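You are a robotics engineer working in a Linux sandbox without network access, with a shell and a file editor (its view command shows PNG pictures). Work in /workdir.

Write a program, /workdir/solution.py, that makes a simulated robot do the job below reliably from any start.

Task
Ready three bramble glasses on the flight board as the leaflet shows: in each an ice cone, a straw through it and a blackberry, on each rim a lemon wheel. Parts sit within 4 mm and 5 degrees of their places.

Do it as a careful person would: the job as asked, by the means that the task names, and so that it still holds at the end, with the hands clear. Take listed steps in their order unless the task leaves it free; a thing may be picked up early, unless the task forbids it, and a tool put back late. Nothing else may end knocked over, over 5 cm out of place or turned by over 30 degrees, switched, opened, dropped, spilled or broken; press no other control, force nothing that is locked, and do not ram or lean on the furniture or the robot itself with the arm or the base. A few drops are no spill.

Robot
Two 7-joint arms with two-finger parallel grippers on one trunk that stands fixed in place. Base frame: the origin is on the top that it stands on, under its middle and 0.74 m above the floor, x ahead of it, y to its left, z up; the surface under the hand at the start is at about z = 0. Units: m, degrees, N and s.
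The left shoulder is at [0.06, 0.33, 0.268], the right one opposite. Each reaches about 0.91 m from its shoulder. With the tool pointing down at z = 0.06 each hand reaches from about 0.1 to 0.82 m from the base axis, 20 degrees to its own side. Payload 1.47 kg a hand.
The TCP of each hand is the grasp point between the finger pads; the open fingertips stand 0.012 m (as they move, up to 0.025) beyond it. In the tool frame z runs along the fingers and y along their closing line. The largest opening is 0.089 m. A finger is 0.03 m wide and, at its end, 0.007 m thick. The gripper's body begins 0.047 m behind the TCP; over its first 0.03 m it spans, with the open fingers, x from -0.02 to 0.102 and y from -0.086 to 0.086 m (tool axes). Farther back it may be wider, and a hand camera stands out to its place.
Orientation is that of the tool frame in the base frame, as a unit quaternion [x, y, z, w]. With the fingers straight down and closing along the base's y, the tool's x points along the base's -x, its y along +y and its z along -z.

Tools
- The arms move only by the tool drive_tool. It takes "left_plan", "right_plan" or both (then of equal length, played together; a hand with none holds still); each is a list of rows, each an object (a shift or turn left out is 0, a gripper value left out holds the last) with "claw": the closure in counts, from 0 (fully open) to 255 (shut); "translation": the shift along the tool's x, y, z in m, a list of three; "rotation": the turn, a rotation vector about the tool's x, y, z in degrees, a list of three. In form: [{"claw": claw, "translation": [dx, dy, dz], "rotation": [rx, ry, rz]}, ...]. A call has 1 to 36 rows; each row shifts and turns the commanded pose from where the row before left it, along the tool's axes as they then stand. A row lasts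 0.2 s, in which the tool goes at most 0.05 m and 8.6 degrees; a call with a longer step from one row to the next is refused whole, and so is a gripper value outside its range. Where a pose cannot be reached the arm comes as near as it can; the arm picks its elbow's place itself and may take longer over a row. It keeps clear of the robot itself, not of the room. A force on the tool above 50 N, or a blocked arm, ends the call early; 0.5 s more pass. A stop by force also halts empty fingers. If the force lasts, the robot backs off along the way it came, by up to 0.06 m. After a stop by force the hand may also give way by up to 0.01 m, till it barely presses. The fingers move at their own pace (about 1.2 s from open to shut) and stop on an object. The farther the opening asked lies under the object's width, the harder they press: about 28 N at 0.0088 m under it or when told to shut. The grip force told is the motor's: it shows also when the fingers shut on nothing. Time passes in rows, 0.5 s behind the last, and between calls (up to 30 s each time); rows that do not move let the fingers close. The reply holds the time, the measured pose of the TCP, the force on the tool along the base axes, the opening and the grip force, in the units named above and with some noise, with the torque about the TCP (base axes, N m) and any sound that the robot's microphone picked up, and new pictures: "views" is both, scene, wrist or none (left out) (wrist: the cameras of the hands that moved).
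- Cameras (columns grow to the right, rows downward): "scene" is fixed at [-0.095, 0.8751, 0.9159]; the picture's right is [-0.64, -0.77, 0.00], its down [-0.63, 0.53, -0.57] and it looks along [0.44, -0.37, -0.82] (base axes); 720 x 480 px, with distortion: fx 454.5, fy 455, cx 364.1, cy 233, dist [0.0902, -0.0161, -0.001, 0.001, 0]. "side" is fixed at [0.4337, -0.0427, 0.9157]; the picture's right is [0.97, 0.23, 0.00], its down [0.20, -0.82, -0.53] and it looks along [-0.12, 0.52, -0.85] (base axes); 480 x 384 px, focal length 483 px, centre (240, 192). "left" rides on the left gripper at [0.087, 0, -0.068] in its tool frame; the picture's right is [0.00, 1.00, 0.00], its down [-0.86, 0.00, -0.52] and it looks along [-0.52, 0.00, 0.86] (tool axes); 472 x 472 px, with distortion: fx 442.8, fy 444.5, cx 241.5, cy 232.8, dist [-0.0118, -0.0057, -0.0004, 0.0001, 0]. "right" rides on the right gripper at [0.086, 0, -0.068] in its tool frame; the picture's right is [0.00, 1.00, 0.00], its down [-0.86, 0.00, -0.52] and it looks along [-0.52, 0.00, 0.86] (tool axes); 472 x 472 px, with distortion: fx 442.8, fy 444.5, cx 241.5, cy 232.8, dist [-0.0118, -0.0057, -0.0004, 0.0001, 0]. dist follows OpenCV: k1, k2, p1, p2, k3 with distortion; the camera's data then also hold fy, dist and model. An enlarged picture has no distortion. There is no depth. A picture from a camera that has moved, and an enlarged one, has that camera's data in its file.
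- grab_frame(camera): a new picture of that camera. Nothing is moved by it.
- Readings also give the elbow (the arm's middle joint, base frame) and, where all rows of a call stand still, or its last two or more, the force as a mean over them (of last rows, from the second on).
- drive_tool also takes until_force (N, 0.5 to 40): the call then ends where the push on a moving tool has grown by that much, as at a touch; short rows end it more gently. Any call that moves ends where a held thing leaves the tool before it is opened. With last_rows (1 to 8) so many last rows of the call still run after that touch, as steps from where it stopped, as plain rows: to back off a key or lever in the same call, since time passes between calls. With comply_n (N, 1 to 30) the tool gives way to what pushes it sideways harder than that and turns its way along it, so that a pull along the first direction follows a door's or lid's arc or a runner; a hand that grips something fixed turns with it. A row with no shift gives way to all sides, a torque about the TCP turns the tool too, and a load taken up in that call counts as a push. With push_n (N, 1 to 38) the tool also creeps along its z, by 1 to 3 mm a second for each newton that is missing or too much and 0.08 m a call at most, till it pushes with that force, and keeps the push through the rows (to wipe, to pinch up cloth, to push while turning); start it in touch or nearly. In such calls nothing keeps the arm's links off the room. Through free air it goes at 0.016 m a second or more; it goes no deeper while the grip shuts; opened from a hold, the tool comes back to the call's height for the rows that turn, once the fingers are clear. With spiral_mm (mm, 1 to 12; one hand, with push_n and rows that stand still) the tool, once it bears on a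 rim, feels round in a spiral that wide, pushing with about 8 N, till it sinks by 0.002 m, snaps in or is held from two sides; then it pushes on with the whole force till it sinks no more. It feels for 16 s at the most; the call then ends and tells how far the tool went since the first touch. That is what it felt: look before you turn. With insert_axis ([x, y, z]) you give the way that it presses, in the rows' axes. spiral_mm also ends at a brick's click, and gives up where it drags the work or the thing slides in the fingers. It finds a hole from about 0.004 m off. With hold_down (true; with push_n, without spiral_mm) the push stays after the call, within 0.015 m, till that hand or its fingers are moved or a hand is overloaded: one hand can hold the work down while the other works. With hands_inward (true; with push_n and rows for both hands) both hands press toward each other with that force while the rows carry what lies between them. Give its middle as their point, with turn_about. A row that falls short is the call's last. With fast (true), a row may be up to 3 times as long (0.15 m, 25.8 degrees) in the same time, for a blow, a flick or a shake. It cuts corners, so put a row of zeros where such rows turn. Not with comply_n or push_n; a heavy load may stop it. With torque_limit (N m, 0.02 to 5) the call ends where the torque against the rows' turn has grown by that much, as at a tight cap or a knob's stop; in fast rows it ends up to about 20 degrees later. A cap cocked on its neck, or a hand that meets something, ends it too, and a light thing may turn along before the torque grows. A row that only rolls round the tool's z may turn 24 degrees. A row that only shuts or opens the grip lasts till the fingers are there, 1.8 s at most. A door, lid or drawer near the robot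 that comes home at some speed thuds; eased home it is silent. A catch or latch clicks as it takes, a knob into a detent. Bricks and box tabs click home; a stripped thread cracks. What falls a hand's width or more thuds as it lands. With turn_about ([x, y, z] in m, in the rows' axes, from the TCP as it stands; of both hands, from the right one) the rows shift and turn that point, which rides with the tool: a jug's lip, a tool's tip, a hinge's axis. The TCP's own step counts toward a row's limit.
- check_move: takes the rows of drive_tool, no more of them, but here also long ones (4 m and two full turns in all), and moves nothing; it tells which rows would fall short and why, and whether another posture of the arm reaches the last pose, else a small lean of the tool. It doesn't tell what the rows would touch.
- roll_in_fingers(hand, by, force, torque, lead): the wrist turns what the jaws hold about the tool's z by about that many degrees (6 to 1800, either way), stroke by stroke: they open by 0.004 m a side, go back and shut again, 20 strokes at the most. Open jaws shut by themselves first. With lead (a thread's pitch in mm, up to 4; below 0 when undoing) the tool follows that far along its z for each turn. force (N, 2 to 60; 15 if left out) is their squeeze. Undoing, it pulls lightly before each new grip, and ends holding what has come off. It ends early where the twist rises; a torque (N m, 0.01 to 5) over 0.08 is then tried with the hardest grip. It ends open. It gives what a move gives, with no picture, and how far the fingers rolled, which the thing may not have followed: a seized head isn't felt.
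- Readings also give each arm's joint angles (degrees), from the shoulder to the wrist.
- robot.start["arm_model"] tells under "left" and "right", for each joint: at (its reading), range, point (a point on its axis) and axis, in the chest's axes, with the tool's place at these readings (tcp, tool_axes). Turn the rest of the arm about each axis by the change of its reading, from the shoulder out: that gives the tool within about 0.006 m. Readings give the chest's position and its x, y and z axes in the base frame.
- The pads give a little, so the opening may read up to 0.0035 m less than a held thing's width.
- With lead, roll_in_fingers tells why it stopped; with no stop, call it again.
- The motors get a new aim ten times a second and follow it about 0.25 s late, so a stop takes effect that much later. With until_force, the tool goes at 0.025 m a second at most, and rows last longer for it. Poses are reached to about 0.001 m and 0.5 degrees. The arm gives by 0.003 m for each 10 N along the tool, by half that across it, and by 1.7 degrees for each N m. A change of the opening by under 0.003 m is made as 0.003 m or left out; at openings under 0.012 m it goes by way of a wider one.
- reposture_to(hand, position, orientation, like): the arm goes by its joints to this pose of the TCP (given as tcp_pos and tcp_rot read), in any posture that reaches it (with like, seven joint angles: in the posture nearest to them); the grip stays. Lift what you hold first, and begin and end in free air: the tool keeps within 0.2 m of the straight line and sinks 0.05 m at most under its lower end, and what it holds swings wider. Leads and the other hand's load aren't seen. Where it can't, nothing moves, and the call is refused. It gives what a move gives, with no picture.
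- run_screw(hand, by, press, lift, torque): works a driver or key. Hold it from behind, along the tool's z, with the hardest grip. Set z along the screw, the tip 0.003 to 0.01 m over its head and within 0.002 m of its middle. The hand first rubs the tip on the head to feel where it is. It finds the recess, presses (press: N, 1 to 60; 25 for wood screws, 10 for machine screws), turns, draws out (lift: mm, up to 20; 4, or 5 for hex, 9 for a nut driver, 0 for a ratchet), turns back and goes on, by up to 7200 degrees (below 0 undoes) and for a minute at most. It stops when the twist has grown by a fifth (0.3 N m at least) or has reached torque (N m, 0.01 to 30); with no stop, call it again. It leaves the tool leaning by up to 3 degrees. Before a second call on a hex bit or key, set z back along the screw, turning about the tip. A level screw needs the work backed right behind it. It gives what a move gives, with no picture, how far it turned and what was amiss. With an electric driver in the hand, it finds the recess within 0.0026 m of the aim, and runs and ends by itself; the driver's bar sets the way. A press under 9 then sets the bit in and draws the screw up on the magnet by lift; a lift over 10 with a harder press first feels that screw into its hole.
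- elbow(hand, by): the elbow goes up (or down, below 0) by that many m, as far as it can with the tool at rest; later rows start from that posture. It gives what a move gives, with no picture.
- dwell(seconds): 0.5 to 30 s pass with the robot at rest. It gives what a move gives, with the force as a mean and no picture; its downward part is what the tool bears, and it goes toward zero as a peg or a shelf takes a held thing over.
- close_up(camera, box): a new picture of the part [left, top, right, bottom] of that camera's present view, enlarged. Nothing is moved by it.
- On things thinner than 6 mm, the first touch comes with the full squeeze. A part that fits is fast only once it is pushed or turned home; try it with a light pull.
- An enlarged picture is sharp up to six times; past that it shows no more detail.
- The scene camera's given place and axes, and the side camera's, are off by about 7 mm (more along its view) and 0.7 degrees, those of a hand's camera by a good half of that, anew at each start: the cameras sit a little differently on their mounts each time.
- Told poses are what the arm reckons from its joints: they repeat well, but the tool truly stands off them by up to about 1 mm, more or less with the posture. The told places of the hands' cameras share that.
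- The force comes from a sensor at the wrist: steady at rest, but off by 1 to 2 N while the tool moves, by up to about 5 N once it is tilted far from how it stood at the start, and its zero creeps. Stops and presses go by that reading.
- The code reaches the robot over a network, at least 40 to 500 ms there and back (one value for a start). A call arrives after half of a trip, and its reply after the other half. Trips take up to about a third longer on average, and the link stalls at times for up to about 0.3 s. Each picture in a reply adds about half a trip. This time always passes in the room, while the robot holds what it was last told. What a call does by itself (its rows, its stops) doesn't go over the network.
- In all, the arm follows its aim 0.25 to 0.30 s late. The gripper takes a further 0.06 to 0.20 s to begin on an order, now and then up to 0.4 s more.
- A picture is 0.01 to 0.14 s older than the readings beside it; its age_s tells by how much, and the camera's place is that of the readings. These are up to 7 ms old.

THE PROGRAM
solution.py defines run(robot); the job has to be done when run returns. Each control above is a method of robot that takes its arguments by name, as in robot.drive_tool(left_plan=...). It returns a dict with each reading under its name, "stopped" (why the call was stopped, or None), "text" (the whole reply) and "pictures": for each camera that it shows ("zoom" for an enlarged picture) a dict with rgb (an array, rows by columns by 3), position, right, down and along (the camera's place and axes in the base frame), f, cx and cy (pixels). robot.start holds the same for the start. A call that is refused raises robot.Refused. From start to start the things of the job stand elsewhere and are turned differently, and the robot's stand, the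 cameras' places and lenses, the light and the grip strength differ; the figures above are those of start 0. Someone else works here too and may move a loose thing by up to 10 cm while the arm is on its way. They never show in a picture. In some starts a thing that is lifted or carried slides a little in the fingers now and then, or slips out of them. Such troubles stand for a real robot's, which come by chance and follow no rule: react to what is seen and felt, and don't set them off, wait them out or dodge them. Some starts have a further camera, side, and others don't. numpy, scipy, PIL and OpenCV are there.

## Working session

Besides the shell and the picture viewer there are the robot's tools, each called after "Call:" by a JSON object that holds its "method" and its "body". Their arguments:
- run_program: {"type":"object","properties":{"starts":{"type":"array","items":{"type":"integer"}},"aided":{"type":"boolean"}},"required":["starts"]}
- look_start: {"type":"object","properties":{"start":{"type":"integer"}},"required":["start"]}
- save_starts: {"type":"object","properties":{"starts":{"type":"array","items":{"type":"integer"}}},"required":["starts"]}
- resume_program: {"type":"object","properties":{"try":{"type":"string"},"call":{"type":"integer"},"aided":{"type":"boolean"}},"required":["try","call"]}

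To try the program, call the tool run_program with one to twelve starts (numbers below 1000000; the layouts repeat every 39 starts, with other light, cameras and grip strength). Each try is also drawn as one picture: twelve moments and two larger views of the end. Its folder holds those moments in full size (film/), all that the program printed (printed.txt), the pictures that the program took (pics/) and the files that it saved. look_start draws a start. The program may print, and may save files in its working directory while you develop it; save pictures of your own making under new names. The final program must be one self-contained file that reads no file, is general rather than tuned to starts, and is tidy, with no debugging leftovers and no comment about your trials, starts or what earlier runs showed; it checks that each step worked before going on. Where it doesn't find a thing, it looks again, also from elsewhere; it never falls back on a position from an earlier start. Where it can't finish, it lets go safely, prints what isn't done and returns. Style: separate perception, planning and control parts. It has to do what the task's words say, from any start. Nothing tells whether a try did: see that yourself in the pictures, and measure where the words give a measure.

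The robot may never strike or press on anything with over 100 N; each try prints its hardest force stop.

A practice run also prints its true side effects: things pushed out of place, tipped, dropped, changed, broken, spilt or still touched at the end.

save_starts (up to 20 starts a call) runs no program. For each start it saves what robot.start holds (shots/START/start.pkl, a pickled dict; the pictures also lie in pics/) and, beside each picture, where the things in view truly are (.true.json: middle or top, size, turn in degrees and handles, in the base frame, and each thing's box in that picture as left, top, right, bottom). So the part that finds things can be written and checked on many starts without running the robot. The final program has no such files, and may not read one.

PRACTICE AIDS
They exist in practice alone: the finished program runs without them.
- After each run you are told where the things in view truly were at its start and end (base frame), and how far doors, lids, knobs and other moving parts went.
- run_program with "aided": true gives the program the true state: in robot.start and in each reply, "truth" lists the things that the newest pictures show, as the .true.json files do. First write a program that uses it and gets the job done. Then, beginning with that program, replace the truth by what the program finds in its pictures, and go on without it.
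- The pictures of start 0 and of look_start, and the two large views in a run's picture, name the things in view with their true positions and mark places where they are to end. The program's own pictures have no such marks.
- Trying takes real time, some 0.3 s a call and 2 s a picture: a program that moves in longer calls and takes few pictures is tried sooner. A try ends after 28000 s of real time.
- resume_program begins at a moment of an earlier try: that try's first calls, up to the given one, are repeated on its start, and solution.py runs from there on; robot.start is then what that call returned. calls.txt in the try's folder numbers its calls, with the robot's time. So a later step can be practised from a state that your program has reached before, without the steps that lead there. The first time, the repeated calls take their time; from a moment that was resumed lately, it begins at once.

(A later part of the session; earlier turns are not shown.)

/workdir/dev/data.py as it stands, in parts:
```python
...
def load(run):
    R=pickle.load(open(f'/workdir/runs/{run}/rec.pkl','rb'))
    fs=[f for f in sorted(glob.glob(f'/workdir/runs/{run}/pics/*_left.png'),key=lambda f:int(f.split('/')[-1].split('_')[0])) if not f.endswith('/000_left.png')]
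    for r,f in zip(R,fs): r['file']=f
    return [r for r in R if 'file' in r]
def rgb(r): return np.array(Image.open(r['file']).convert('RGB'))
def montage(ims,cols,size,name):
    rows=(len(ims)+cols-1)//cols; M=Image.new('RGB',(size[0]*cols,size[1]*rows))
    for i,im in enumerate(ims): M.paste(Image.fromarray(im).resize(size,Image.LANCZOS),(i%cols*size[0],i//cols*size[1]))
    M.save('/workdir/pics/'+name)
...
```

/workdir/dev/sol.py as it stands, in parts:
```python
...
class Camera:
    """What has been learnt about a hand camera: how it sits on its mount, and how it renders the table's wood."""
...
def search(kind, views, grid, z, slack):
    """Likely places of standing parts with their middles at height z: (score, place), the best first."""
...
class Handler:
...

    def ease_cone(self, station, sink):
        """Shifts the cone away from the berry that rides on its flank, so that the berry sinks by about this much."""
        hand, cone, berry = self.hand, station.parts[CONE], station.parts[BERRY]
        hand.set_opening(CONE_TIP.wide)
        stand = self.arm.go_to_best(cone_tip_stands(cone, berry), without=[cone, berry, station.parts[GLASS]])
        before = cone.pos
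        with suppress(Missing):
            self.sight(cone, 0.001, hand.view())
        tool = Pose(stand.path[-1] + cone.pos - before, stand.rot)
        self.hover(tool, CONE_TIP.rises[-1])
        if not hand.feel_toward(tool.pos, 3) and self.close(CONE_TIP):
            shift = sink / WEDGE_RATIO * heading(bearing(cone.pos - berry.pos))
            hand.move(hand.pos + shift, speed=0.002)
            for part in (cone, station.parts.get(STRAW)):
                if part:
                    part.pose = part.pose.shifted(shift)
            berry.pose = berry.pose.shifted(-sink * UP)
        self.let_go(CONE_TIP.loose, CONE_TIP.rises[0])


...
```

Call:
{"method": "run_program", "body": {"starts": [9,10,11,13,14,15], "aided": true}}

```text
start 9: the program ran to its end; ended at 1347 s after 971 calls; force stops 0; side effects: none; picture: runs/040_start9/film.png
truly, at the start (base frame, m): flight board middle [0.215, 0.028, 0.009], turned 112.0 degrees; serving glass middle [0.25, 0.277, 0.048], turned -73.0 degrees; ice cone middle [0.3, -0.22, 0.054], turned -90.0 degrees; purple straw middle [0.402, -0.328, 0.088], turned -108.0 degrees; garnish blackberry middle [0.435, 0.005, 0.013], turned -19.0 degrees; lemon wheel middle [0.38, 0.197, 0.032], turned 2.0 degrees; serving glass middle [0.375, 0.328, 0.048], turned -72.0 degrees; ice cone middle [0.39, -0.22, 0.054], turned -20.0 degrees; purple straw middle [0.445, -0.341, 0.088], turned -108.0 degrees; garnish blackberry middle [0.428, -0.041, 0.013], turned -10.0 degrees; lemon wheel middle [0.381, 0.152, 0.032], turned 2.0 degrees; serving glass middle [0.511, 0.439, 0.048], turned -73.0 degrees; ice cone middle [0.48, -0.22, 0.054], turned 50.0 degrees; purple straw middle [0.488, -0.355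, 0.088], turned -108.0 degrees; garnish blackberry middle [0.421, -0.086, 0.013], turned -1.0 degrees; lemon wheel middle [0.382, 0.107, 0.032], turned 2.0 degrees
truly, at the end (base frame, m): flight board middle [0.215, 0.028, 0.009], turned 112.0 degrees; serving glass middle [0.176, 0.129, 0.059], turned -110.0 degrees; ice cone middle [0.175, 0.128, 0.076], turned -143.0 degrees; purple straw middle [0.175, 0.129, 0.106], turned -13.0 degrees; garnish blackberry middle [0.148, 0.131, 0.085], turned -99.0 degrees; lemon wheel middle [0.289, -0.096, 0.105], turned -34.0 degrees; serving glass middle [0.217, 0.028, 0.059], turned -64.0 degrees; ice cone middle [0.221, 0.028, 0.076], turned 40.0 degrees; purple straw middle [0.211, 0.013, 0.104], turned -52.0 degrees; garnish blackberry middle [0.191, 0.03, 0.066], turned -97.0 degrees; lemon wheel middle [0.208, 0.107, 0.105], turned -34.0 degrees; serving glass middle [0.257, -0.074, 0.059], turned -111.0 degrees; ice cone middle [0.257, -0.075, 0.076], turned 41.0 degrees; purple straw middle [0.488, -0.355, 0.088], turned -108.0 degrees; garnish blackberry middle [0.231, -0.073, 0.082], turned -99.0 degrees; lemon wheel middle [0.249, 0.007, 0.105], turned -34.0 degrees

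start 10: the program ran to its end; ended at 982 s after 796 calls; force stops 0; side effects: none; picture: runs/040_start10/film.png
truly, at the start (base frame, m): flight board middle [0.291, 0.016, 0.009], turned -103.0 degrees; serving glass middle [0.085, 0.206, 0.048], turned 173.0 degrees; ice cone middle [0.268, -0.225, 0.054], turned -89.0 degrees; purple straw middle [0.231, -0.319, 0.088], turned -99.0 degrees; garnish blackberry middle [0.461, -0.006, 0.013], turned -15.0 degrees; lemon wheel middle [0.469, 0.164, 0.032], turned -17.0 degrees; serving glass middle [0.427, 0.394, 0.048], turned 110.0 degrees; ice cone middle [0.358, -0.224, 0.054], turned -19.0 degrees; purple straw middle [0.275, -0.326, 0.088], turned -99.0 degrees; garnish blackberry middle [0.456, -0.051, 0.013], turned -6.0 degrees; lemon wheel middle [0.456, 0.121, 0.032], turned -17.0 degrees; serving glass middle [0.246, 0.358, 0.048], turned 73.0 degrees; ice cone middle [0.448, -0.222, 0.054], turned 51.0 degrees; purple straw middle [0.32, -0.334, 0.088], turned -99.0 degrees; garnish blackberry middle [0.452, -0.097, 0.013], turned 3.0 degrees; lemon wheel middle [0.443, 0.078, 0.032], turned -17.0 degrees
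truly, at the end (base frame, m): flight board middle [0.291, 0.016, 0.009], turned -103.0 degrees; serving glass middle [0.291, 0.016, 0.059], turned 145.0 degrees; ice cone middle [0.292, 0.016, 0.076], turned -57.0 degrees; purple straw middle [0.318, 0.123, 0.106], turned -115.0 degrees; garnish blackberry middle [0.336, 0.106, 0.085], turned 45.0 degrees; lemon wheel middle [0.251, -0.056, 0.105], turned -69.0 degrees; serving glass middle [0.264, -0.093, 0.059], turned 50.0 degrees; ice cone middle [0.318, 0.124, 0.076], turned 27.0 degrees; purple straw middle [0.292, 0.015, 0.106], turned -28.0 degrees; garnish blackberry middle [0.311, -0.001, 0.084], turned 44.0 degrees; lemon wheel middle [0.276, 0.052, 0.105], turned -69.0 degrees; serving glass middle [0.317, 0.125, 0.059], turned 12.0 degrees; ice cone middle [0.266, -0.093, 0.076], turned 52.0 degrees; purple straw middle [0.267, -0.093, 0.106], turned -84.0 degrees; garnish blackberry middle [0.281, -0.115, 0.087], turned 39.0 degrees; lemon wheel middle [0.304, 0.161, 0.105], turned 111.0 degrees

start 11: the program ran to its end; ended at 1396 s after 991 calls; force stops 0; side effects: none; picture: runs/040_start11/film.png
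truly, at the start (base frame, m): flight board middle [0.326, 0.033, 0.009], turned 92.0 degrees; serving glass middle [0.099, 0.211, 0.048], turned 16.0 degrees; ice cone middle [0.28, -0.205, 0.054], turned -93.0 degrees; purple straw middle [0.233, -0.345, 0.088], turned -105.0 degrees; garnish blackberry middle [0.453, -0.01, 0.013], turned -5.0 degrees; lemon wheel middle [0.445, 0.189, 0.032], turned -8.0 degrees; serving glass middle [0.485, 0.289, 0.048], turned 101.0 degrees; ice cone middle [0.37, -0.21, 0.054], turned -23.0 degrees; purple straw middle [0.277, -0.356, 0.088], turned -105.0 degrees; garnish blackberry middle [0.457, -0.055, 0.013], turned 4.0 degrees; lemon wheel middle [0.438, 0.144, 0.032], turned -8.0 degrees; serving glass middle [0.245, 0.382, 0.048], turned 18.0 degrees; ice cone middle [0.46, -0.214, 0.054], turned 47.0 degrees; purple straw middle [0.32, -0.368, 0.088], turned -105.0 degrees; garnish blackberry middle [0.461, -0.101, 0.013], turned 13.0 degrees; lemon wheel middle [0.432, 0.099, 0.032], turned -8.0 degrees
truly, at the end (base frame, m): flight board middle [0.326, 0.033, 0.009], turned 92.0 degrees; serving glass middle [0.326, 0.032, 0.059], turned -9.0 degrees; ice cone middle [0.324, 0.142, 0.076], turned -46.0 degrees; purple straw middle [0.324, 0.142, 0.106], turned -119.0 degrees; garnish blackberry middle [0.347, 0.129, 0.086], turned 63.0 degrees; lemon wheel middle [0.308, -0.047, 0.105], turned -54.0 degrees; serving glass middle [0.324, 0.143, 0.059], turned 84.0 degrees; ice cone middle [0.326, 0.029, 0.076], turned -7.0 degrees; purple straw middle [0.327, 0.03, 0.106], turned -29.0 degrees; garnish blackberry middle [0.351, 0.022, 0.087], turned 70.0 degrees; lemon wheel middle [0.301, 0.174, 0.105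], turned -54.0 degrees; serving glass middle [0.33, -0.079, 0.059], turned -55.0 degrees; ice cone middle [0.329, -0.08, 0.076], turned 49.0 degrees; purple straw middle [0.331, -0.08, 0.106], turned -94.0 degrees; garnish blackberry middle [0.354, -0.091, 0.084], turned 68.0 degrees; lemon wheel middle [0.304, 0.063, 0.105], turned -54.0 degrees

start 13: the program ran to its end; ended at 1856 s after 1436 calls; force stops 0; side effects: none; picture: runs/040_start13/film.png
truly, at the start (base frame, m): flight board middle [0.239, 0.056, 0.009], turned 108.0 degrees; serving glass middle [0.219, 0.318, 0.048], turned -91.0 degrees; ice cone middle [0.199, -0.212, 0.054], turned -89.0 degrees; purple straw middle [0.386, -0.314, 0.088], turned -122.0 degrees; garnish blackberry middle [0.418, 0.012, 0.013], turned -18.0 degrees; lemon wheel middle [0.444, 0.174, 0.032], turned -22.0 degrees; serving glass middle [0.458, 0.285, 0.048], turned -55.0 degrees; ice cone middle [0.289, -0.21, 0.054], turned -19.0 degrees; purple straw middle [0.425, -0.338, 0.088], turned -122.0 degrees; garnish blackberry middle [0.412, -0.033, 0.013], turned -9.0 degrees; lemon wheel middle [0.427, 0.133, 0.032], turned -22.0 degrees; serving glass middle [0.38, 0.415, 0.048], turned 19.0 degrees; ice cone middle [0.379, -0.209, 0.054], turned 51.0 degrees; purple straw middle [0.463, -0.361, 0.088], turned -122.0 degrees; garnish blackberry middle [0.406, -0.079, 0.013], turned 0.0 degrees; lemon wheel middle [0.41, 0.091, 0.032], turned -22.0 degrees
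truly, at the end (base frame, m): flight board middle [0.239, 0.055, 0.009], turned 108.0 degrees; serving glass middle [0.207, 0.159, 0.059], turned -121.0 degrees; ice cone middle [0.207, 0.158, 0.076], turned -101.0 degrees; purple straw middle [0.208, 0.158, 0.106], turned 19.0 degrees; garnish blackberry middle [0.234, 0.16, 0.08], turned 93.0 degrees; lemon wheel middle [0.241, -0.028, 0.105], turned -38.0 degrees; serving glass middle [0.239, 0.057, 0.059], turned -59.0 degrees; ice cone middle [0.241, 0.057, 0.076], turned 46.0 degrees; purple straw middle [0.241, 0.057, 0.106], turned -45.0 degrees; garnish blackberry middle [0.414, -0.007, 0.013], turned -6.0 degrees; lemon wheel middle [0.208, 0.081, 0.105], turned -38.0 degrees; serving glass middle [0.272, -0.051, 0.059], turned -8.0 degrees; ice cone middle [0.276, -0.051, 0.076], turned 49.0 degrees; purple straw middle [0.275, -0.052, 0.106], turned -71.0 degrees; garnish blackberry middle [0.299, -0.06, 0.102], turned -109.0 degrees; lemon wheel middle [0.176, 0.182, 0.105], turned -38.0 degrees

start 14: the program ran to its end; ended at 1618 s after 1150 calls; force stops 0; side effects: none; picture: runs/040_start14/film.png
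truly, at the start (base frame, m): flight board middle [0.262, 0.024, 0.009], turned 95.0 degrees; serving glass middle [0.179, 0.263, 0.048], turned -157.0 degrees; ice cone middle [0.276, -0.235, 0.054], turned -91.0 degrees; purple straw middle [0.324, -0.343, 0.088], turned -102.0 degrees; garnish blackberry middle [0.407, 0.0, 0.013], turned -2.0 degrees; lemon wheel middle [0.385, 0.221, 0.032], turned 25.0 degrees; serving glass middle [0.532, 0.35, 0.048], turned -19.0 degrees; ice cone middle [0.366, -0.235, 0.054], turned -21.0 degrees; purple straw middle [0.368, -0.352, 0.088], turned -102.0 degrees; garnish blackberry middle [0.413, -0.046, 0.013], turned 7.0 degrees; lemon wheel middle [0.404, 0.18, 0.032], turned 25.0 degrees; serving glass middle [0.276, 0.39, 0.048], turned 153.0 degrees; ice cone middle [0.456, -0.236, 0.054], turned 49.0 degrees; purple straw middle [0.412, -0.362, 0.088], turned -102.0 degrees; garnish blackberry middle [0.419, -0.092, 0.013], turned 16.0 degrees; lemon wheel middle [0.423, 0.139, 0.032], turned 25.0 degrees
truly, at the end (base frame, m): flight board middle [0.262, 0.025, 0.009], turned 95.0 degrees; serving glass middle [0.253, 0.136, 0.059], turned -137.0 degrees; ice cone middle [0.255, 0.14, 0.076], turned -40.0 degrees; purple straw middle [0.255, 0.139, 0.106], turned 6.0 degrees; garnish blackberry middle [0.278, 0.126, 0.082], turned 74.0 degrees; lemon wheel middle [0.228, 0.167, 0.105], turned 130.0 degrees; serving glass middle [0.27, -0.087, 0.059], turned -131.0 degrees; ice cone middle [0.264, 0.025, 0.076], turned -1.0 degrees; purple straw middle [0.263, 0.026, 0.106], turned -39.0 degrees; garnish blackberry middle [0.293, -0.1, 0.085], turned -121.0 degrees; lemon wheel middle [0.245, -0.057,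 0.105], turned 129.0 degrees; serving glass middle [0.262, 0.026, 0.059], turned 83.0 degrees; ice cone middle [0.271, -0.086, 0.076], turned 40.0 degrees; purple straw middle [0.412, -0.362, 0.088], turned -102.0 degrees; garnish blackberry middle [0.422, -0.093, 0.013], turned 15.0 degrees; lemon wheel middle [0.237, 0.057, 0.105], turned 129.0 degrees

start 15: the program ran to its end; ended at 1348 s after 896 calls; force stops 0; side effects: none; picture: runs/040_start15/film.png
truly, at the start (base frame, m): flight board middle [0.287, 0.066, 0.009], turned -96.0 degrees; serving glass middle [0.118, 0.153, 0.048], turned -101.0 degrees; ice cone middle [0.188, -0.171, 0.054], turned -91.0 degrees; purple straw middle [0.35, -0.301, 0.088], turned -97.0 degrees; garnish blackberry middle [0.41, 0.036, 0.013], turned -10.0 degrees; lemon wheel middle [0.415, 0.201, 0.032], turned -7.0 degrees; serving glass middle [0.221, 0.326, 0.048], turned 87.0 degrees; ice cone middle [0.278, -0.173, 0.054], turned -21.0 degrees; purple straw middle [0.394, -0.306, 0.088], turned -97.0 degrees; garnish blackberry middle [0.41, -0.01, 0.013], turned -1.0 degrees; lemon wheel middle [0.41, 0.156, 0.032], turned -7.0 degrees; serving glass middle [0.467, 0.372, 0.048], turned -26.0 degrees; ice cone middle [0.368, -0.174, 0.054], turned 49.0 degrees; purple straw middle [0.439, -0.311, 0.088], turned -97.0 degrees; garnish blackberry middle [0.41, -0.056, 0.013], turned 8.0 degrees; lemon wheel middle [0.405, 0.112, 0.032], turned -7.0 degrees
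truly, at the end (base frame, m): flight board middle [0.287, 0.066, 0.009], turned -96.0 degrees; serving glass middle [0.287, 0.067, 0.059], turned -107.0 degrees; ice cone middle [0.276, -0.044, 0.076], turned -82.0 degrees; purple straw middle [0.301, 0.173, 0.106], turned -7.0 degrees; garnish blackberry middle [0.324, 0.163, 0.085], turned 56.0 degrees; lemon wheel middle [0.26, -0.009, 0.105], turned -61.0 degrees; serving glass middle [0.3, 0.175, 0.059], turned 65.0 degrees; ice cone middle [0.3, 0.173, 0.076], turned 19.0 degrees; purple straw middle [0.288, 0.066, 0.106], turned -25.0 degrees; garnish blackberry middle [0.307, 0.048, 0.087], turned -133.0 degrees; lemon wheel middle [0.281, 0.208, 0.105], turned -61.0 degrees; serving glass middle [0.277, -0.043, 0.059], turned -47.0 degrees; ice cone middle [0.287, 0.067, 0.076], turned 73.0 degrees; purple straw middle [0.277, -0.044, 0.106], turned -87.0 degrees; garnish blackberry middle [0.299, -0.06, 0.08], turned -126.0 degrees; lemon wheel middle [0.269, 0.101, 0.105], turned -61.0 degrees
```

```bash
cd /workdir; bash dev/l.sh 040
```

```text
## 040_start10
end t=981 cpu 69
FINAL blackberry [-6 -6 2] 26/-9 [0 1 -1] 26/-4 [0 1 0] 24/-3
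## 040_start11
269 ice cone -1: redo[0.7 -1.5 -0.6] 0 redo[0.2 -0.7 -0.7] 0
705 blackberry 0: redo[0.3 2.4 1.9] 45
814 blackberry -1: redo[0.2 0.4 3.1] 30 redo[-0.6 0.1 -1.1] 30
end t=1395 cpu 72
FINAL ice cone [0 -3 0] 0 [0 -4 0] 0 [2 -1 0] 0
## 040_start13
156 glass -1: <167 take a glass n/f> <173 TRUE glass ['[207 159 59] 0', '[239 57 59] 0', '[380 415 48] 0', '[316 414 48] 0']>
254 ice cone 0: redo[0.9 0.2 -0.6] 0
455 straw -1: redo[-0.1 -1.2 -0.5] 0
753 blackberry 0: <803 put a glass n/f> <813 TRUE blackberry ['[234 160 80] 25', '[412 -33 13] 0', '[406 -79 13] 0', '[413 -33 13] 0', '[412 -33 104] 0', '> <855 put a glass n/f> <865 TRUE blackberry ['[234 160 80] 25', '[413 -29 13] 0', '[406 -79 13] 0', '[413 -29 103] 0', '[270 51 182] 45', > <935 put a glass n/f> <945 TRUE blackberry ['[234 160 80] 25', '[413 -25 13] 0', '[406 -79 13] 0', '[414 -25 13] 0', '[414 -26 104] 0', '> <985 put a glass n/f> ...5 more
1131 blackberry -1: <1161 put a glass n/f> <1171 TRUE blackberry ['[234 160 80] 25', '[414 -7 13] 0', '[406 -79 13] 0', '[407 -79 103] 0', '[300 -56 183] 60', > <1213 put a glass n/f> <1223 TRUE blackberry ['[234 160 80] 25', '[414 -7 13] 0', '[406 -75 13] 0', '[407 -75 13] 0', '[407 -75 104] 0', '[> <1259 put a glass n/f> <1269 TRUE blackberry ['[234 160 80] 25', '[414 -7 13] 0', '[405 -73 13] 0', '[406 -73 13] 0', '[406 -73 103] 0', '[> <1315 put a glass n/f> ...3 more
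end t=1855 cpu 82
FINAL straw [2 -2 0] 0 [2 2 0] 0 [3 -2 0] 0
FINAL blackberry [0 -6 17] 27/-8 [-32 110 -5] 25/14 [2 5 -5] 25/14
## 040_start14
185 ice cone 1: redo[1. -0. 0.1] 0
264 ice cone 0: redo[0.7 -0.6 0.2] 0
467 straw -1: <478 take a straw n/f> <516 TRUE straw ['[255 135 106] 0', '[263 25 106] 0', '[412 -362 88] 0']>
647 blackberry 1: redo[0.3 2. -6.3] 45
749 blackberry 0: <804 put a glass n/f> <814 TRUE blackberry ['[278 126 82] 45', '[413 -46 13] 0', '[419 -92 13] 0', '[413 -46 104] 0', '[287 14 181] 45', > <858 put a glass n/f> <868 TRUE blackberry ['[278 126 82] 45', '[415 -49 13] 0', '[419 -92 13] 0', '[414 -50 13] 0', '[414 -50 103] 0', '> <898 put a glass n/f> <908 TRUE blackberry ['[278 126 82] 45', '[416 -52 13] 0', '[419 -92 13] 0', '[416 -52 103] 0', '[288 16 180] 45', > <943 put a glass n/f> ...5 more
1047 blackberry -1: <1077 put a glass n/f> <1086 TRUE blackberry ['[278 126 82] 45', '[417 -64 13] 0', '[420 -92 13] 0', '[417 -64 104] 0', '[296 -98 179] 30',>
end t=1617 cpu 77
FINAL ice cone [-1 -1 0] 0 [2 0 0] 0 [3 5 0] 0
FINAL straw [-9 111 0] 0 [1 1 0] 0 [3 4 0] 0
FINAL lemon wheel [-2 -3 0] 3/-0 [0 1 0] 3/-0 [1 2 0] 3/1
FINAL blackberry [-3 -5 0] 27/-7 [-9 112 -3] 45/8 [1 2 -3] 45/8
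## 040_start15
68 glass 1: <80 take a glass n/f> <94 TRUE glass ['[118 153 48] 0', '[290 327 48] 0', '[467 372 48] 0']>
290 ice cone -1: redo[0.1 -0.7 -0.6] 0
770 blackberry -1: <807 put a glass n/f> <817 TRUE blackberry ['[324 163 85] 54', '[307 48 87] 29', '[410 -56 13] 0', '[409 -56 103] 0', '[298 -58 185] 60',>
end t=1346 cpu 73
FINAL blackberry [1 -1 -5] 25/-2 [-2 -3 2] 29/-8 [3 3 0] 54/1
## 040_start9
110 glass 0: <128 DROPPED drive_tool stopped in row 5 (left hand): the held t > <128 take Dropped the part has slipped out of the fingers> <139 TRUE glass ['[176 129 59] 0', '[375 328 48] 0', '[511 439 48] 0', '[375 329 48] 0']>
229 ice cone 1: redo[1.2 -0.5 -0.] 0
308 ice cone 0: redo[-0.2 0.1 0.3] 0
467 straw 0: redo[-5.6 -2.1 -2.9] 2 <589 DROPPED drive_tool stopped in row 4 (left hand): the held t > <589 put Dropped the part has slipped out of the fingers> <632 TRUE straw ['[175 129 106] 0', '[211 13 104] 11', '[488 -355 88] 0']>
end t=1346 cpu 80
FINAL ice cone [1 -2 0] 0 [6 0 0] 0 [0 0 0] 0
FINAL straw [1 -1 0] 0 [-4 -15 -2] 11 [-45 87 -2] 11
FINAL blackberry [1 -2 0] 26/-2 [3 -1 -19] 28/-0 [2 -2 -3] 46/-2
```

```bash
cd /workdir && for r in runs/040_start*; do echo $r; sed -n '/== glass/,/== ice cone/p' $r/log.txt | grep -E "side|moved \[[^]]*\] \[|seat_glass|feel True|MISFIT" | sed -E 's/ +/ /g; s/v[0-9]+ seat_glass gripped glass//; s/tilt 0.0//; s/ tilt 0//' | cut -c1-100; done | head -90; grep -h "FINAL glass" runs/040*/log.txt
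```

```text
runs/040_start10
 99 feel True [-0.1 -0.1 6.5] [-0.5 0.2 -3.7] lean -15
 101  q 0.68 sh 0.31 moved [ 0.3 -0.3 0. ]  ERR [ 1.1 -1.6 0. ]
 107 MISFIT glass [-0.2 2.6 0.9] 0 
 137 feel True [-0.5 0.9 5.5] [-0.6 0.6 -3.9] lean 30
 139  q 0.13 sh 0.45 UNCONFIRMED moved [0.2 0.3 0. ]  ERR [ 0.8 -1.4 0. ]
 145 MISFIT glass [-0. -0. 0.4] 0 
 176 feel True [ 0.4 -0.4 12.3] [-0.1 0.3 -3.7] lean 0
 177 moved [264.9 -93.6 101. ] [ 0. 1.3 -1.1] [-50. 30. 10.]
 178 moved [264.4 -93.3 101.6] [-0.1 0.3 -3.7] [-50. -10. 10.]
 178 side [-42. -91. 0.] toolx [-48. -88. -0.]
 180 feel True [-0.2 0.1 6.7] [-0.3 0.5 -2.4] lean 0
 182  q 0.60 sh 0.27 moved [-0.1 0.3 -0. ]  ERR [ 1.4 -0.3 -0. ]
 185 feel True [ 0.3 -0. 3.2] [ 0. 2.2 -0.1] lean 0
 191 MISFIT glass [-0.5 -2.4 0.4] 0 
runs/040_start11
 99 feel True [-0.1 -0.1 7.1] [-0.6 -0.2 -2.7] lean -0
 101  q 0.67 sh 0.27 moved [-1. -0.2 -0. ]  ERR [ 0.3 -1.3 -0. ]
 104 feel True [-0. -0.2 2.9] [-1.4 -0.3 -0.1] lean -0
 110 MISFIT glass [0.6 0.2 0.1] 0 
 140 feel True [-0. 0.5 8.8] [-0.1 -0.1 -3.1] lean 30
 142  q 0.01 sh 0.76 UNCONFIRMED moved [ 0.2 0.5 -0. ]  ERR [ 0.6 -1.1 -0. ]
 148 MISFIT glass [ 0.1 -1.4 -0.1] 0 
 180 feel True [-0.1 -0.2 6.2] [-0.2 0.2 -2.9] lean 15
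 182  q 0.42 sh 0.24 moved [-0.1 1. 0. ]  ERR [ 0.3 -0.2 0. ]
 185 feel True [ 0.3 -0.4 3.6] [-0.9 2.1 0.1] lean 15
 191 MISFIT glass [-0.1 -2. -0. ] 0 
runs/040_start13
 100 feel True [-0.6 0.7 11.1] [ 0. 0. -3.7] lean 15
 101 moved [209. 159.3 99.7] [-0.8 0.7 -3.4] [30. 20. 40.]
 102 moved [208.8 158.7 102.8] [-0.3 0.2 -3.5] [-30. -50. 40.]
 102 side [ 79. -61. 0.] toolx [ 86. -45. -25.]
 104 feel True [-0.8 -0.1 5.8] [ 0.4 0.3 -3. ] lean 15
 106  q 0.44 sh 0.23 moved [-1. -0.1 0. ]  ERR [-1.3 -0.6 0. ]
 109 feel True [ 0.6 -0.4 3.7] [-1.2 0.9 -0.1] lean 15
 115 MISFIT glass [ 2.3 -1.1 0.3] 0 
 145 feel True [-0.4 -0.1 7.9] [ 0. 0.2 -2.7] lean 0
 147  q 0.63 sh 0.25 moved [-0.7 -1.1 -0. ]  ERR [ 0.4 -0.8 -0. ]
 150 feel True [-0.2 -0.9 2.8] [-0.8 -0.1 0.4] lean 0
 156 MISFIT glass [ 0.4 0.9 -0. ] 0 
 206 feel True [-0.1 -0. 5.9] [ 0.2 -0.1 -2.5] lean -0
 208  q 0.55 sh 0.26 moved [-0.3 -0.2 0. ]  ERR [-0.1 -0.9 0. ]
 214 MISFIT glass [-0.6 -3.3 0.3] 0 
runs/040_start14
 94 feel True [-0.7 -0.2 5.6] [-0.4 -0.2 -2.6] lean 30
 96  q 0.15 sh 0.73 UNCONFIRMED moved [ 0.8 0. -0. ]  ERR [-0.2 0.2 -0. ]
 102 MISFIT glass [0.6 2.3 1.1] 0 
 133 feel True [-0.1 -0.7 6. ] [-0.9 -0.7 -2.5] lean -15
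 135  q 0.68 sh 0.32 moved [-0.7 -0.6 -0. ]  ERR [-1.2 0.4 -0. ]
 138 feel True [ 0.4 -0.5 3.1] [-0.5 -0.9 0.3] lean -15
 144 MISFIT glass [0.5 0.9 0.5] 0 
 174 feel True [ 0.8 -0.5 7.1] [-0.7 -0.1 -2.3] lean -0
 176  q 0.61 sh 0.28 moved [ 1. 0.2 -0. ]  ERR [ 0.3 2.3 -0. ]
 179 feel True [-0.1 -0.3 3. ] [-0.7 0.4 0.1] lean 0
 185 MISFIT glass [-1.1 -3. -0.1] 0 
runs/040_start15
 124 feel True [-0.1 0.3 6.1] [-0.5 -0.4 -2.6] lean 0
 126  q 0.64 sh 0.26 moved [-0.1 -0.3 0. ]  ERR [-0.8 -1.1 0. ]
 132 MISFIT glass [ 2. -0.4 -0.3] 0 
 162 feel True [-0.8 -0.1 5.7] [-1. 0.2 -2.6] lean -14
 164  q 0.70 sh 0.31 moved [-0.1 -0.5 0. ]  ERR [-0.6 -1.9 0. ]
 170 MISFIT glass [-0. 1. 0.1] 0 
 201 feel True [-1. 0.4 7.5] [ 0. -0.3 -2.6] lean 0
 203  q 0.55 sh 0.26 moved [-1.1 -1.2 -0. ]  ERR [-1.5 -1.5 -0. ]
 206 feel True [ 0.5 -0.5 3.2] [-1.1 -0.4 -0.1] lean -0
 212 MISFIT glass [1.9 0.8 0. ] 0 
runs/040_start9
 95 feel True [ 0.1 0.7 12. ] [-0.9 0.3 -3.4] lean 14
 96 moved [177.1 127.8 101.7] [-1.7 2.4 -0.2] [ 40. -140. -20.]
 97 moved [177. 127.9 101.6] [-0.8 0.1 -3.3] [ -30. -140. -40.]
 97 side [ 60. -80. 0.] toolx [ 59. -77. -24.]
 99 feel True [-0. 0.4 6.8] [-0.7 -0.1 -3.5] lean 14
 101  q 0.32 sh 0.38 moved [-0. 0.5 0. ]  ERR [-1.7 -0.8 0. ]
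 104 feel True [-0.2 0.3 3.2] [-1.8 1.3 0.2] lean 14
 110 MISFIT glass [ 1.3 -1.1 0.3] 0 
 169 feel True [ 0.2 -0.2 7.5] [-0.6 0.5 -2. ] lean 0
 171  q 0.57 sh 0.32 moved [ 0.5 -1.2 0. ]  ERR [-0.7 -1.4 0. ]
 174 feel True [-0.4 -0.6 3.7] [-1.2 0.6 0.3] lean 0
 180 MISFIT glass [-1.4 1.8 0.5] 0 
 213 feel True [ 0.1 -0.1 11.7] [-1.3 0.5 -2.7] lean 15
 214 moved [257.1 -78.1 103.1] [-1.6 0.9 -0.5] [ -70. -190. -50.]
 215 moved [257.1 -77.9 103.1] [-1. 0. -2.4] [-130. -180. -60.]
 215 side [ 78. -62. 0.] toolx [-15. -95. -26.]
 217 feel True [-0.2 0.1 10. ] [-1.5 0.4 -3.1] lean 15
 218 moved [255.1 -76.8 101. ] [-2. 0.4 -1.6] [ -90. -180. -60.]
 219 moved [256.2 -76.2 102. ] [-1.4 0.2 -3.2] [ -50. -210. -60.]
 219 side [ 93. -36. 0.] toolx [-15. -95. -26.]
 221 feel True [-0.3 0.2 6.3] [-0.9 0.5 -2.3] lean 15
 223  q 0.28 sh 0.45 UNCONFIRMED moved [2.9 1.2 0. ]  ERR [-1.9 0.3 0. ]
 229 MISFIT glass [ 0.4 -0.1 0.3] 0 
 796 FINAL glass        [-2 -2  0] 0 [0 0 0] 0 [1 2 0] 0
 991 FINAL glass        [ 0 -2  0] 0 [ 0 -1  0] 0 [2 0 0] 0
1436 FINAL glass        [-1 -1  0] 0 [0 2 0] 0 [ 2 -1  0] 0
1150 FINAL glass        [-2 -2  0] 0 [0 1 0] 0 [1 1 0] 0
 896 FINAL glass        [2 0 0] 0 [0 1 0] 0 [2 0 0] 0
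 970 FINAL glass        [ 2 -1  0] 0 [2 0 0] 0 [1 0 0] 0
```

```bash
cd /workdir && cat > dev/tberry.py <<'E'
import sys,glob,pickle,numpy as np
np.set_printoptions(precision=0,suppress=True,linewidth=170)
def near(T,name,p,lim=.06):
    c=[t for t in T if t['name']==name and np.hypot(*(np.array(t['centre'])-p)[:2])<lim]
    return min(c,key=lambda t:np.linalg.norm(np.array(t['centre'])-p)) if c else None
for pre in sys.argv[1:]:
  for d in sorted(glob.glob('/workdir/runs/%s*'%pre)):
    try: R=pickle.load(open(d+'/rec.pkl','rb')); E=pickle.load(open(d+'/end.pkl','rb'))
    except Exception: continue
    a=E['board'][1]+E['direction']+np.radians(241.5); F=np.array([[np.cos(a),np.sin(a),0],[-np.sin(a),np.cos(a),0],[0,0,1]])
    for i,r in enumerate(R[:-2]):
        if r['tag'].startswith('put/') and any(f[1]=='blackberry' for f in r['fits']) and 'inspect' in R[i+1]['tag']:
            p,rot=r['tool']; b=near(r['truth'],'garnish blackberry',p); g=near(r['truth']+R[i-1]['truth']+R[i+1]['truth'],'serving glass',p,.05); c=near(r['truth']+R[i-1]['truth'],'ice cone',p,.05)
            if not(b and g and c): continue
            g0=np.array(g['centre'])*[1,1,0]
            rel=lambda t:' '.join('%3.0f'%x for x in (F@(np.array(t['centre'])-g0)*1000-([27,0,85] if 'berry' in t['name'] else [0,0,76]))[:3 if 'berry' in t['name'] else 2]) if t else '?'
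            s='%s z.rad %3.0f cam %+.0f held %s cone %s'%(d[14:],np.degrees(np.arcsin(-(F@rot[:,2])[0])),np.sign((F@rot[:,0])[0]),rel(b),rel(c))
            j=i+1
            while j<len(R) and ('inspect' in R[j]['tag'] or 'ease' in R[j]['tag']):
                if 'inspect' in R[j]['tag'] and (j+1==len(R) or 'inspect' not in R[j+1]['tag']):
                    T=R[j]['truth']+R[j-1]['truth']; b2=near(T,'garnish blackberry',g0+[0,0,.085],.045)
                    s+=' | %s t%s c %s'%(rel(b2),b2 and b2['tilt'],rel(near(T,'ice cone',g0,.03)))
                j+=1
            print(s)
E
python3 dev/tberry.py 038 039 040
```

```text
039_start1 z.rad  15 cam -1 held   2   2  42 cone   2   0 |   1   3   5 t25 c   2   0 |   0   4   1 t30 c   1  -0
039_start1 z.rad  31 cam -1 held   2  -1  43 cone   1  -1 |   0   1   4 t27 c   1  -1 |   0   1   0 t28 c  -0  -1
039_start8 z.rad  -0 cam +1 held  -2   2  39 cone   1  -0 |   0   1   1 t18 c   0   0
040_start10 z.rad  45 cam +1 held   4  -0  49 cone   3  -0 |   1   1   5 t18 c   1  -0 |  -0  -1   0 t23 c   1  -0
040_start10 z.rad  45 cam +1 held   4  -0  50 cone   2   1 |  -0   1   9 t19 c   2   1 |  -1   1  -1 t26 c   1   1
040_start10 z.rad  -0 cam +1 held   5  -1  39 cone   1   1 |   0  -5   2 t26 c   1   1 |   0  -5   2 t26 c   1   1
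040_start11 z.rad  45 cam +1 held   6  -0  48 cone   1  -0 |   1  -2   5 t37 c   1  -0 |  -0  -2   1 t37 c   0  -1
040_start11 z.rad  46 cam +1 held   4   0  50 cone   3  -1 |  -0   5   9 t38 c   3  -1 |  -1   3   4 t38 c   2  -1 |  -0   2   2 t38 c   1  -3
040_start11 z.rad  30 cam +1 held   3  -0  48 cone   3  -1 |   1   1   9 t27 c   2   0 |  -0   0   4 t31 c   0  -1 |  -0   0   4 t32 c   0  -1 |  -0   0  -1 t38 c  -0  -1
040_start13 z.rad  45 cam +1 held   6   0  50 cone   3   1 |   0   2  11 t32 c   2   0 |  -1   6  -5 t25 c   0  -1
040_start13 z.rad  30 cam +1 held   7  -1  48 cone   4   1 |   1  -4  17 t27 c   4   1
040_start14 z.rad  45 cam +1 held  -0  -1  48 cone   2  -0 |  -1  -0   9 t23 c   2  -0 |  -1  -0   2 t34 c   1   3 |  -0   1  -3 t45 c   0   4
040_start14 z.rad  30 cam -1 held  -1   1  49 cone   1  -1 |   0  -2   5 t24 c   1   0 |  -1  -3   0 t27 c   1   1
040_start15 z.rad  30 cam +1 held   7   0  49 cone   4   0 |   1   1  14 t36 c   4   0 |  -0   4   0 t54 c   1  -2
040_start15 z.rad  45 cam +1 held   5   0  49 cone   2   0 |   0  -4   9 t38 c   2   1 |   0  -4   2 t29 c   0   0
040_start15 z.rad  30 cam +1 held   4   1  48 cone   3  -1 |  -0  -2  15 t8 c   3  -1 |   1  -2  -5 t25 c  -0  -1
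040_start9 z.rad -45 cam -1 held  -1   0  50 cone   1   0 |   1   1   0 t26 c   1   1
040_start9 z.rad  -0 cam +1 held   7   0  39 cone  -4  -0 |  -1   1 -19 t28 c  -4  -0
040_start9 z.rad  30 cam +1 held   4  -1  49 cone   1   0 |   0   0   4 t36 c   1   0 |  -1   2  -3 t46 c  -0   1
```

```bash
cd /workdir && cat > dev/tlead.py <<'E'
import sys,glob,pickle,re,numpy as np
for pre in sys.argv[1:]:
  for d in sorted(glob.glob('/workdir/runs/%s*'%pre)):
    E=pickle.load(open(d+'/end.pkl','rb'))
    a=E['board'][1]+E['direction']+np.radians(241.5); F=np.array([[np.cos(a),np.sin(a),0],[-np.sin(a),np.cos(a),0],[0,0,1]])
    out={}
    for l in open(d+'/log.txt'):
        m=re.search(r'== ([a-z ]+) (-?\d)',l)
        if m: st=m.group(2)
        m=re.search(r'MISFIT (ice cone|straw|blackberry) \[([^\]]*)\]',l)
        if m:
            v=F@np.array([float(x) for x in m.group(2).split()]); k=m.group(1)[0]
            out.setdefault(st,[]).append('c(%.1f %.1f)'%(v[0]+2,v[1]) if k=='i' else 's(%.1f %.1f)'%tuple(v[:2]) if k=='s' else 'B(z %.1f ->lead %.1f, t %.1f)'%(v[2],(v[2]+.5)/4.4,v[1]))
    for st,o in out.items(): print(d[14:],st,*o)
E
python3 dev/tlead.py 039 040; grep -A14 -m1 "== blackberry -1" runs/040_start15/log.txt | cut -c1-150;  sed -n '/== blackberry 0/,/MISFIT/p' runs/040_start15/log.txt | grep -E "v[0-9]|lean"| cut -c1-150
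```

```text
039_start1 -1 c(1.7 -0.3) s(-0.1 -0.7) B(z 5.1 ->lead 1.3, t 3.2) B(z 1.5 ->lead 0.5, t 3.2)
039_start1 0 c(1.0 -0.5) s(0.2 -1.1) B(z 4.1 ->lead 1.0, t 1.1) B(z -0.5 ->lead 0.0, t 0.4)
039_start1 1 c(2.0 -0.9) s(0.8 -1.3)
039_start8 1 c(0.9 -0.2) s(1.6 0.4) B(z 1.2 ->lead 0.4, t 0.2)
039_start8 -1 c(1.4 -0.9) s(-0.6 -1.0)
040_start10 1 c(2.2 -0.2) s(-1.1 -1.0) B(z 5.4 ->lead 1.3, t 0.1) B(z 0.5 ->lead 0.2, t -1.7)
040_start10 0 c(1.9 -0.8) s(1.1 1.4) B(z 9.1 ->lead 2.2, t 0.6) B(z -0.3 ->lead 0.0, t 0.7)
040_start10 -1 c(1.8 0.6) s(0.3 0.4) B(z 2.0 ->lead 0.6, t -4.9) B(z 1.9 ->lead 0.5, t -4.9)
040_start11 1 c(1.1 -0.4) s(-1.4 -0.9) B(z 4.1 ->lead 1.0, t -1.8) B(z 0.2 ->lead 0.2, t -1.6)
040_start11 0 c(2.5 -0.9) s(-0.5 1.1) B(z 8.5 ->lead 2.0, t 4.1) B(z 3.9 ->lead 1.0, t 3.1) B(z 1.9 ->lead 0.5, t 2.3)
040_start11 -1 c(2.5 1.4) c(3.3 -1.0) c(2.5 -0.5) s(0.5 -0.4) B(z 8.4 ->lead 2.0, t 0.3) B(z 3.8 ->lead 1.0, t 0.4) B(z 3.1 ->lead 0.8, t 0.4) B(z -1.1 ->lead -0.1, t -0.2)
040_start13 1 c(2.2 -0.1) s(1.5 -0.3) B(z 10.8 ->lead 2.6, t 1.5) B(z -4.8 ->lead -1.0, t 5.8)
040_start13 0 c(1.4 1.2) c(2.8 0.4) s(-0.3 0.4)
040_start13 -1 c(2.1 0.3) s(-8.6 4.3) s(0.1 -1.2) B(z 15.9 ->lead 3.7, t -2.8)
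040_start14 1 c(2.7 1.6) c(2.9 0.4) s(-1.1 -0.0) B(z 9.6 ->lead 2.3, t -0.6) B(z 3.0 ->lead 0.8, t -0.3) B(z -6.3 ->lead -1.3, t 2.0)
040_start14 0 c(1.3 -2.7) c(2.9 -0.3) s(-1.1 0.1)
040_start14 -1 c(2.0 -0.3) B(z 5.0 ->lead 1.2, t -2.1) B(z -0.5 ->lead 0.0, t -2.5)
040_start15 1 c(2.5 0.3) s(1.2 0.8) B(z 13.1 ->lead 3.1, t 0.6) B(z -1.4 ->lead -0.2, t 2.8)
040_start15 0 c(1.9 0.2) s(0.2 -0.3) B(z 7.9 ->lead 1.9, t -4.3) B(z 1.6 ->lead 0.5, t -4.7)
040_start15 -1 c(2.5 1.3) c(2.5 -0.5) s(0.4 0.4) B(z 14.5 ->lead 3.4, t -2.4) B(z -5.7 ->lead -1.2, t -1.8)
040_start9 1 c(0.7 0.8) c(0.7 0.4) s(-0.6 -1.3) B(z -0.4 ->lead 0.0, t 0.8)
040_start9 0 c(1.6 1.3) c(2.2 -0.1) s(6.9 -0.2) s(5.3 2.7) B(z -20.6 ->lead -4.6, t 0.7)
040_start9 -1 c(1.7 0.6) B(z 3.3 ->lead 0.9, t 0.6) B(z -2.8 ->lead -0.5, t 2.4)
 770 == blackberry -1 t=1159
 774   travel cost 4.6 take
 778   v167 take standing blackberry q 0.53 sh 1.00 moved [0.  0.8 0. ] tilt 0.0 ERR [-1.1 -0.6  0. ] tilt 0 yaw 9
 782   v168 take standing blackberry q 0.37 sh 1.00 moved [0.  0.2 0. ] tilt 0.0 ERR [-1.  -0.3  0. ] tilt 0 yaw 17
 786   feel False [0.1 0.1 0.5] [-0.6  0.1  0.5] lean -15
 796   closed 23.2 mm 1.1 N lean -15 t=1198
 797   v169 take gripped blackberry q 0.35 sh 0.78 moved [0.1 0.2 0. ] tilt 0.0 ERR [-0.9 -0.1  0. ] tilt 0 yaw 17
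 799   v170 sight_load held blackberry q 0.32 sh 0.79 UNCONFIRMED moved [-0.1 -1.  -1.3] tilt 0.0 ERR [ 0.2 -0.8 -0.8] tilt 0 yaw 17
 802   travel cost 4.1 put
 803   v171 sight_load held blackberry q 0.44 sh 0.78 moved [-1.5 -1.3 -0.6] tilt 60.0 ERR [-0.7 -2.1 -1.2] tilt 60 yaw 8
 803   v171 put standing glass q 0.51 sh 0.83 moved [ 1.1 -0.8  0. ] tilt 0.0 ERR [ 0.3 -1.7  0. ] tilt 0
 807   v172 sight_load held blackberry q 0.59 sh 0.79 moved [ 0.3  0.4 -0.3] tilt 59.7 ERR [-1.3 -1.7 -1.8] tilt 60 yaw 8
 807   v172 put standing glass q 0.09 sh 0.82 UNCONFIRMED moved [ 0.9 -0.3  0. ] tilt 0.0 ERR [ 1.2 -1.9  0. ] tilt 0
 807   SETBACK in put Missing a glass was not found
 811   v173 sight_load held blackberry q 0.41 sh 0.79 moved [-0.8 -1.9  0.6] tilt 0.1 ERR [-0.1 -0.9 -0.6] tilt 0 yaw 17
 706   v156 take standing blackberry q 0.49 sh 1.00 moved [-0.2  1.3  0. ] tilt 0.0 ERR [-1.2 -0.2  0. ] tilt 0 yaw 15
 710   v157 take standing blackberry q 0.42 sh 1.00 moved [ 0.1 -0.1  0. ] tilt 0.0 ERR [-1.  -0.3  0. ] tilt 0 yaw 17
 714   feel False [0.9 0.5 0.8] [-0.1 -0.4  0.1] lean -0
 729   closed 23.2 mm 0.6 N lean -0 t=1100
 730   v158 take gripped blackberry q 0.43 sh 0.80 moved [-0.7 -1.7  0. ] tilt 0.0 ERR [-1.8 -2.   0. ] tilt 0 yaw 17
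 732   v159 sight_load held blackberry q 0.51 sh 0.84 moved [ 0.6 -0.6 -1.4] tilt 0.2 ERR [-1.3 -2.8 -1.5] tilt 0 yaw 17
 735   v160 sight_load held blackberry q 0.55 sh 0.84 moved [-2.7 -1.  -1. ] tilt 44.9 ERR [-4.2  0.9 -1.2] tilt 45 yaw 12
 735   v160 put standing glass q 0.54 sh 0.84 moved [ 1.1 -0.8  0. ] tilt 0.0 ERR [ 0.5 -1.9  0. ] tilt 0
 739   v161 sight_load held blackberry q 0.59 sh 0.85 moved [-0.8  0.4 -0. ] tilt 45.0 ERR [-5.1  1.4 -0.8] tilt 45 yaw 12
 739   v161 put standing glass q 0.26 sh 0.83 UNCONFIRMED moved [ 0.4 -0.2  0. ] tilt 0.0 ERR [ 1.  -2.1  0. ] tilt 0
 743   feel False [-0.6 -0.1 -0.6] [-0.5 -0.4  1.3] lean 45
 751   v163 inspect freely glass q 0.63 sh 0.89 moved [-1.2  0.8 -0.5] tilt 0.0 ERR [-0.7 -1.1 -0.5] tilt 0
 751   v163 inspect freely blackberry q 0.50 sh 0.86 moved [-4.2 -2.5  7.5] tilt 45.0 ERR [-1.3 -0.6 -1.5] tilt 38 yaw 8
```

```bash
cd /workdir && for r in runs/040_start*; do echo $r; grep -A7 -E "^ *[0-9]+   ease" $r/log.txt | grep -E "ease|closed|MISFIT" | sed -E 's/ +/ /g; s/standing ice cone//; s/tilt 0.0//; s/ tilt 0//;s/^ ?[0-9]+ //;s/ease_cone//' | tr '\n' ' ' | sed 's/ease /\nease /g'; echo; done; python3 - <<'E'
import sys; sys.path.insert(0,'dev')
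from data import *
ims=[]
for run in ('040_start14','040_start13','040_start15'):
    R=load(run); cam=Camera(); cam.wood=R[-1]['wood']; cam.mount=R[-1]['mount']
    for i,r in enumerate(R):
        if r['tag'].startswith('ease'): ims.append(rgb(r))
montage(ims[:6],3,(400,400),'m1.png')
E
```

```text
runs/040_start10

ease 4.3 v137   q 0.62 sh 0.65 moved [-0.3 0.2 0. ]  ERR [ 1.5 -1.2 -0.2] closed 23.5 mm 16.2 N lean 30 MISFIT blackberry [-0.8 -1.6 0.5] 45  
ease 7.3 v148   q 0.59 sh 0.65 moved [1.8 0.2 0. ]  ERR [ 1.1 -1. -0.5] closed 24.0 mm 15.8 N lean 30 MISFIT blackberry [-0.1 1. -0.3] 45  
ease 1.6 v159   q 0.61 sh 0.66 moved [ 0.2 -0.2 0. ]  ERR [ 1.1 -1. -0.2] closed 23.2 mm 16.3 N lean 30 MISFIT blackberry [-2.5 -4.3 1.9] 15  
runs/040_start11

ease 3.3 v153   q 0.62 sh 0.68 moved [ 0.3 -0.2 0. ]  ERR [ 1. -0.8 -0.6] closed 23.6 mm 16.6 N lean 30 MISFIT blackberry [-0.9 -1.3 0.2] 45  
ease 6.8 v164   q 0.48 sh 0.66 moved [1.4 0. 0. ]  ERR [ 1.8 -1.1 -0.5] closed 23.1 mm 19.2 N lean 45 MISFIT blackberry [0.7 3.1 3.9] 45  
ease 3.1 v167   q 0.47 sh 0.66 moved [ 0.1 -0.6 0. ]  ERR [ 1.4 -1.3 -0.5] closed 23.6 mm 19.2 N lean 45 MISFIT blackberry [0.3 2.4 1.9] 45  
ease 6.7 v178   q 0.60 sh 0.66 moved [ 0.7 -0.4 0. ]  ERR [ 0.7 -1.4 -0.7] closed 23.6 mm 17.2 N lean 30 MISFIT blackberry [0.3 0.3 3.8] 30  
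ease 3.0 v181   q 0.50 sh 0.66 moved [ 0.5 -0.8 0. ]  ERR [ 1.8 -1.6 -0.7] closed 24.0 mm 18.5 N lean 45 MISFIT blackberry [0.2 0.4 3.1] 30  
ease 2.5 v184   q 0.48 sh 0.66 moved [ 0.1 -0.5 0. ]  ERR [ 1.3 -1.9 -0.7] closed 24.0 mm 17.9 N lean 45 MISFIT blackberry [-0.6 0.1 -1.1] 30  
runs/040_start13

ease 8.7 v160   q 0.59 sh 0.63 moved [1. 0.1 0. ]  ERR [ 1.3 -1.2 -0.4] closed 23.6 mm 19.1 N lean 30 MISFIT blackberry [ 0.1 5.9 -4.8] 45  
runs/040_start14

ease 7.7 v162   q 0.56 sh 0.65 moved [0.8 1.2 0. ]  ERR [-0.3 1.7 0.1] closed 23.6 mm 21.1 N lean 30 MISFIT blackberry [-0.5 -0.1 3. ] 45  
ease 2.4 v165   q 0.50 sh 0.65 moved [1.1 2. 0. ]  ERR [-0.7 1.5 0.1] closed 23.6 mm 21.5 N lean 30 MISFIT blackberry [ 0.3 2. -6.3] 45  
ease 4.0 v225   q 0.45 sh 1.00 moved [-0.2 0.5 0. ]  ERR [ 0.5 1.8 -0.1] closed 23.2 mm 6.2 N lean -0 MISFIT blackberry [-1.6 -2. -0.5] 45  
runs/040_start15

ease 10.4 v153   q 0.71 sh 0.52 moved [ 1.1 -1.6 0. ]  ERR [-0.2 -2.1 0. ] closed 23.2 mm 18.5 N lean 30 MISFIT blackberry [ 0.9 2.8 -1.4] 45  
ease 6.4 v164   q 0.66 sh 0.50 moved [0.9 0.1 0. ]  ERR [-0.1 -2.2 -0.4] closed 23.2 mm 18.0 N lean 30 MISFIT blackberry [-2.7 -3.8 1.6] 45  
ease 11.6 v182   q 0.71 sh 0.52 moved [ 1.2 -0.8 0. ]  ERR [-0.4 -1.8 -0.6] closed 23.5 mm 18.6 N lean 30 MISFIT blackberry [-1.2 -1.4 -5.7] 45  
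runs/040_start9

ease 2.6 v204   q 0.65 sh 0.65 moved [ 0.8 -0.5 0. ]  ERR [-1. -1.1 0. ] closed 23.0 mm 18.6 N lean 30 MISFIT blackberry [ 1. -2.5 -2.8] 45  
```

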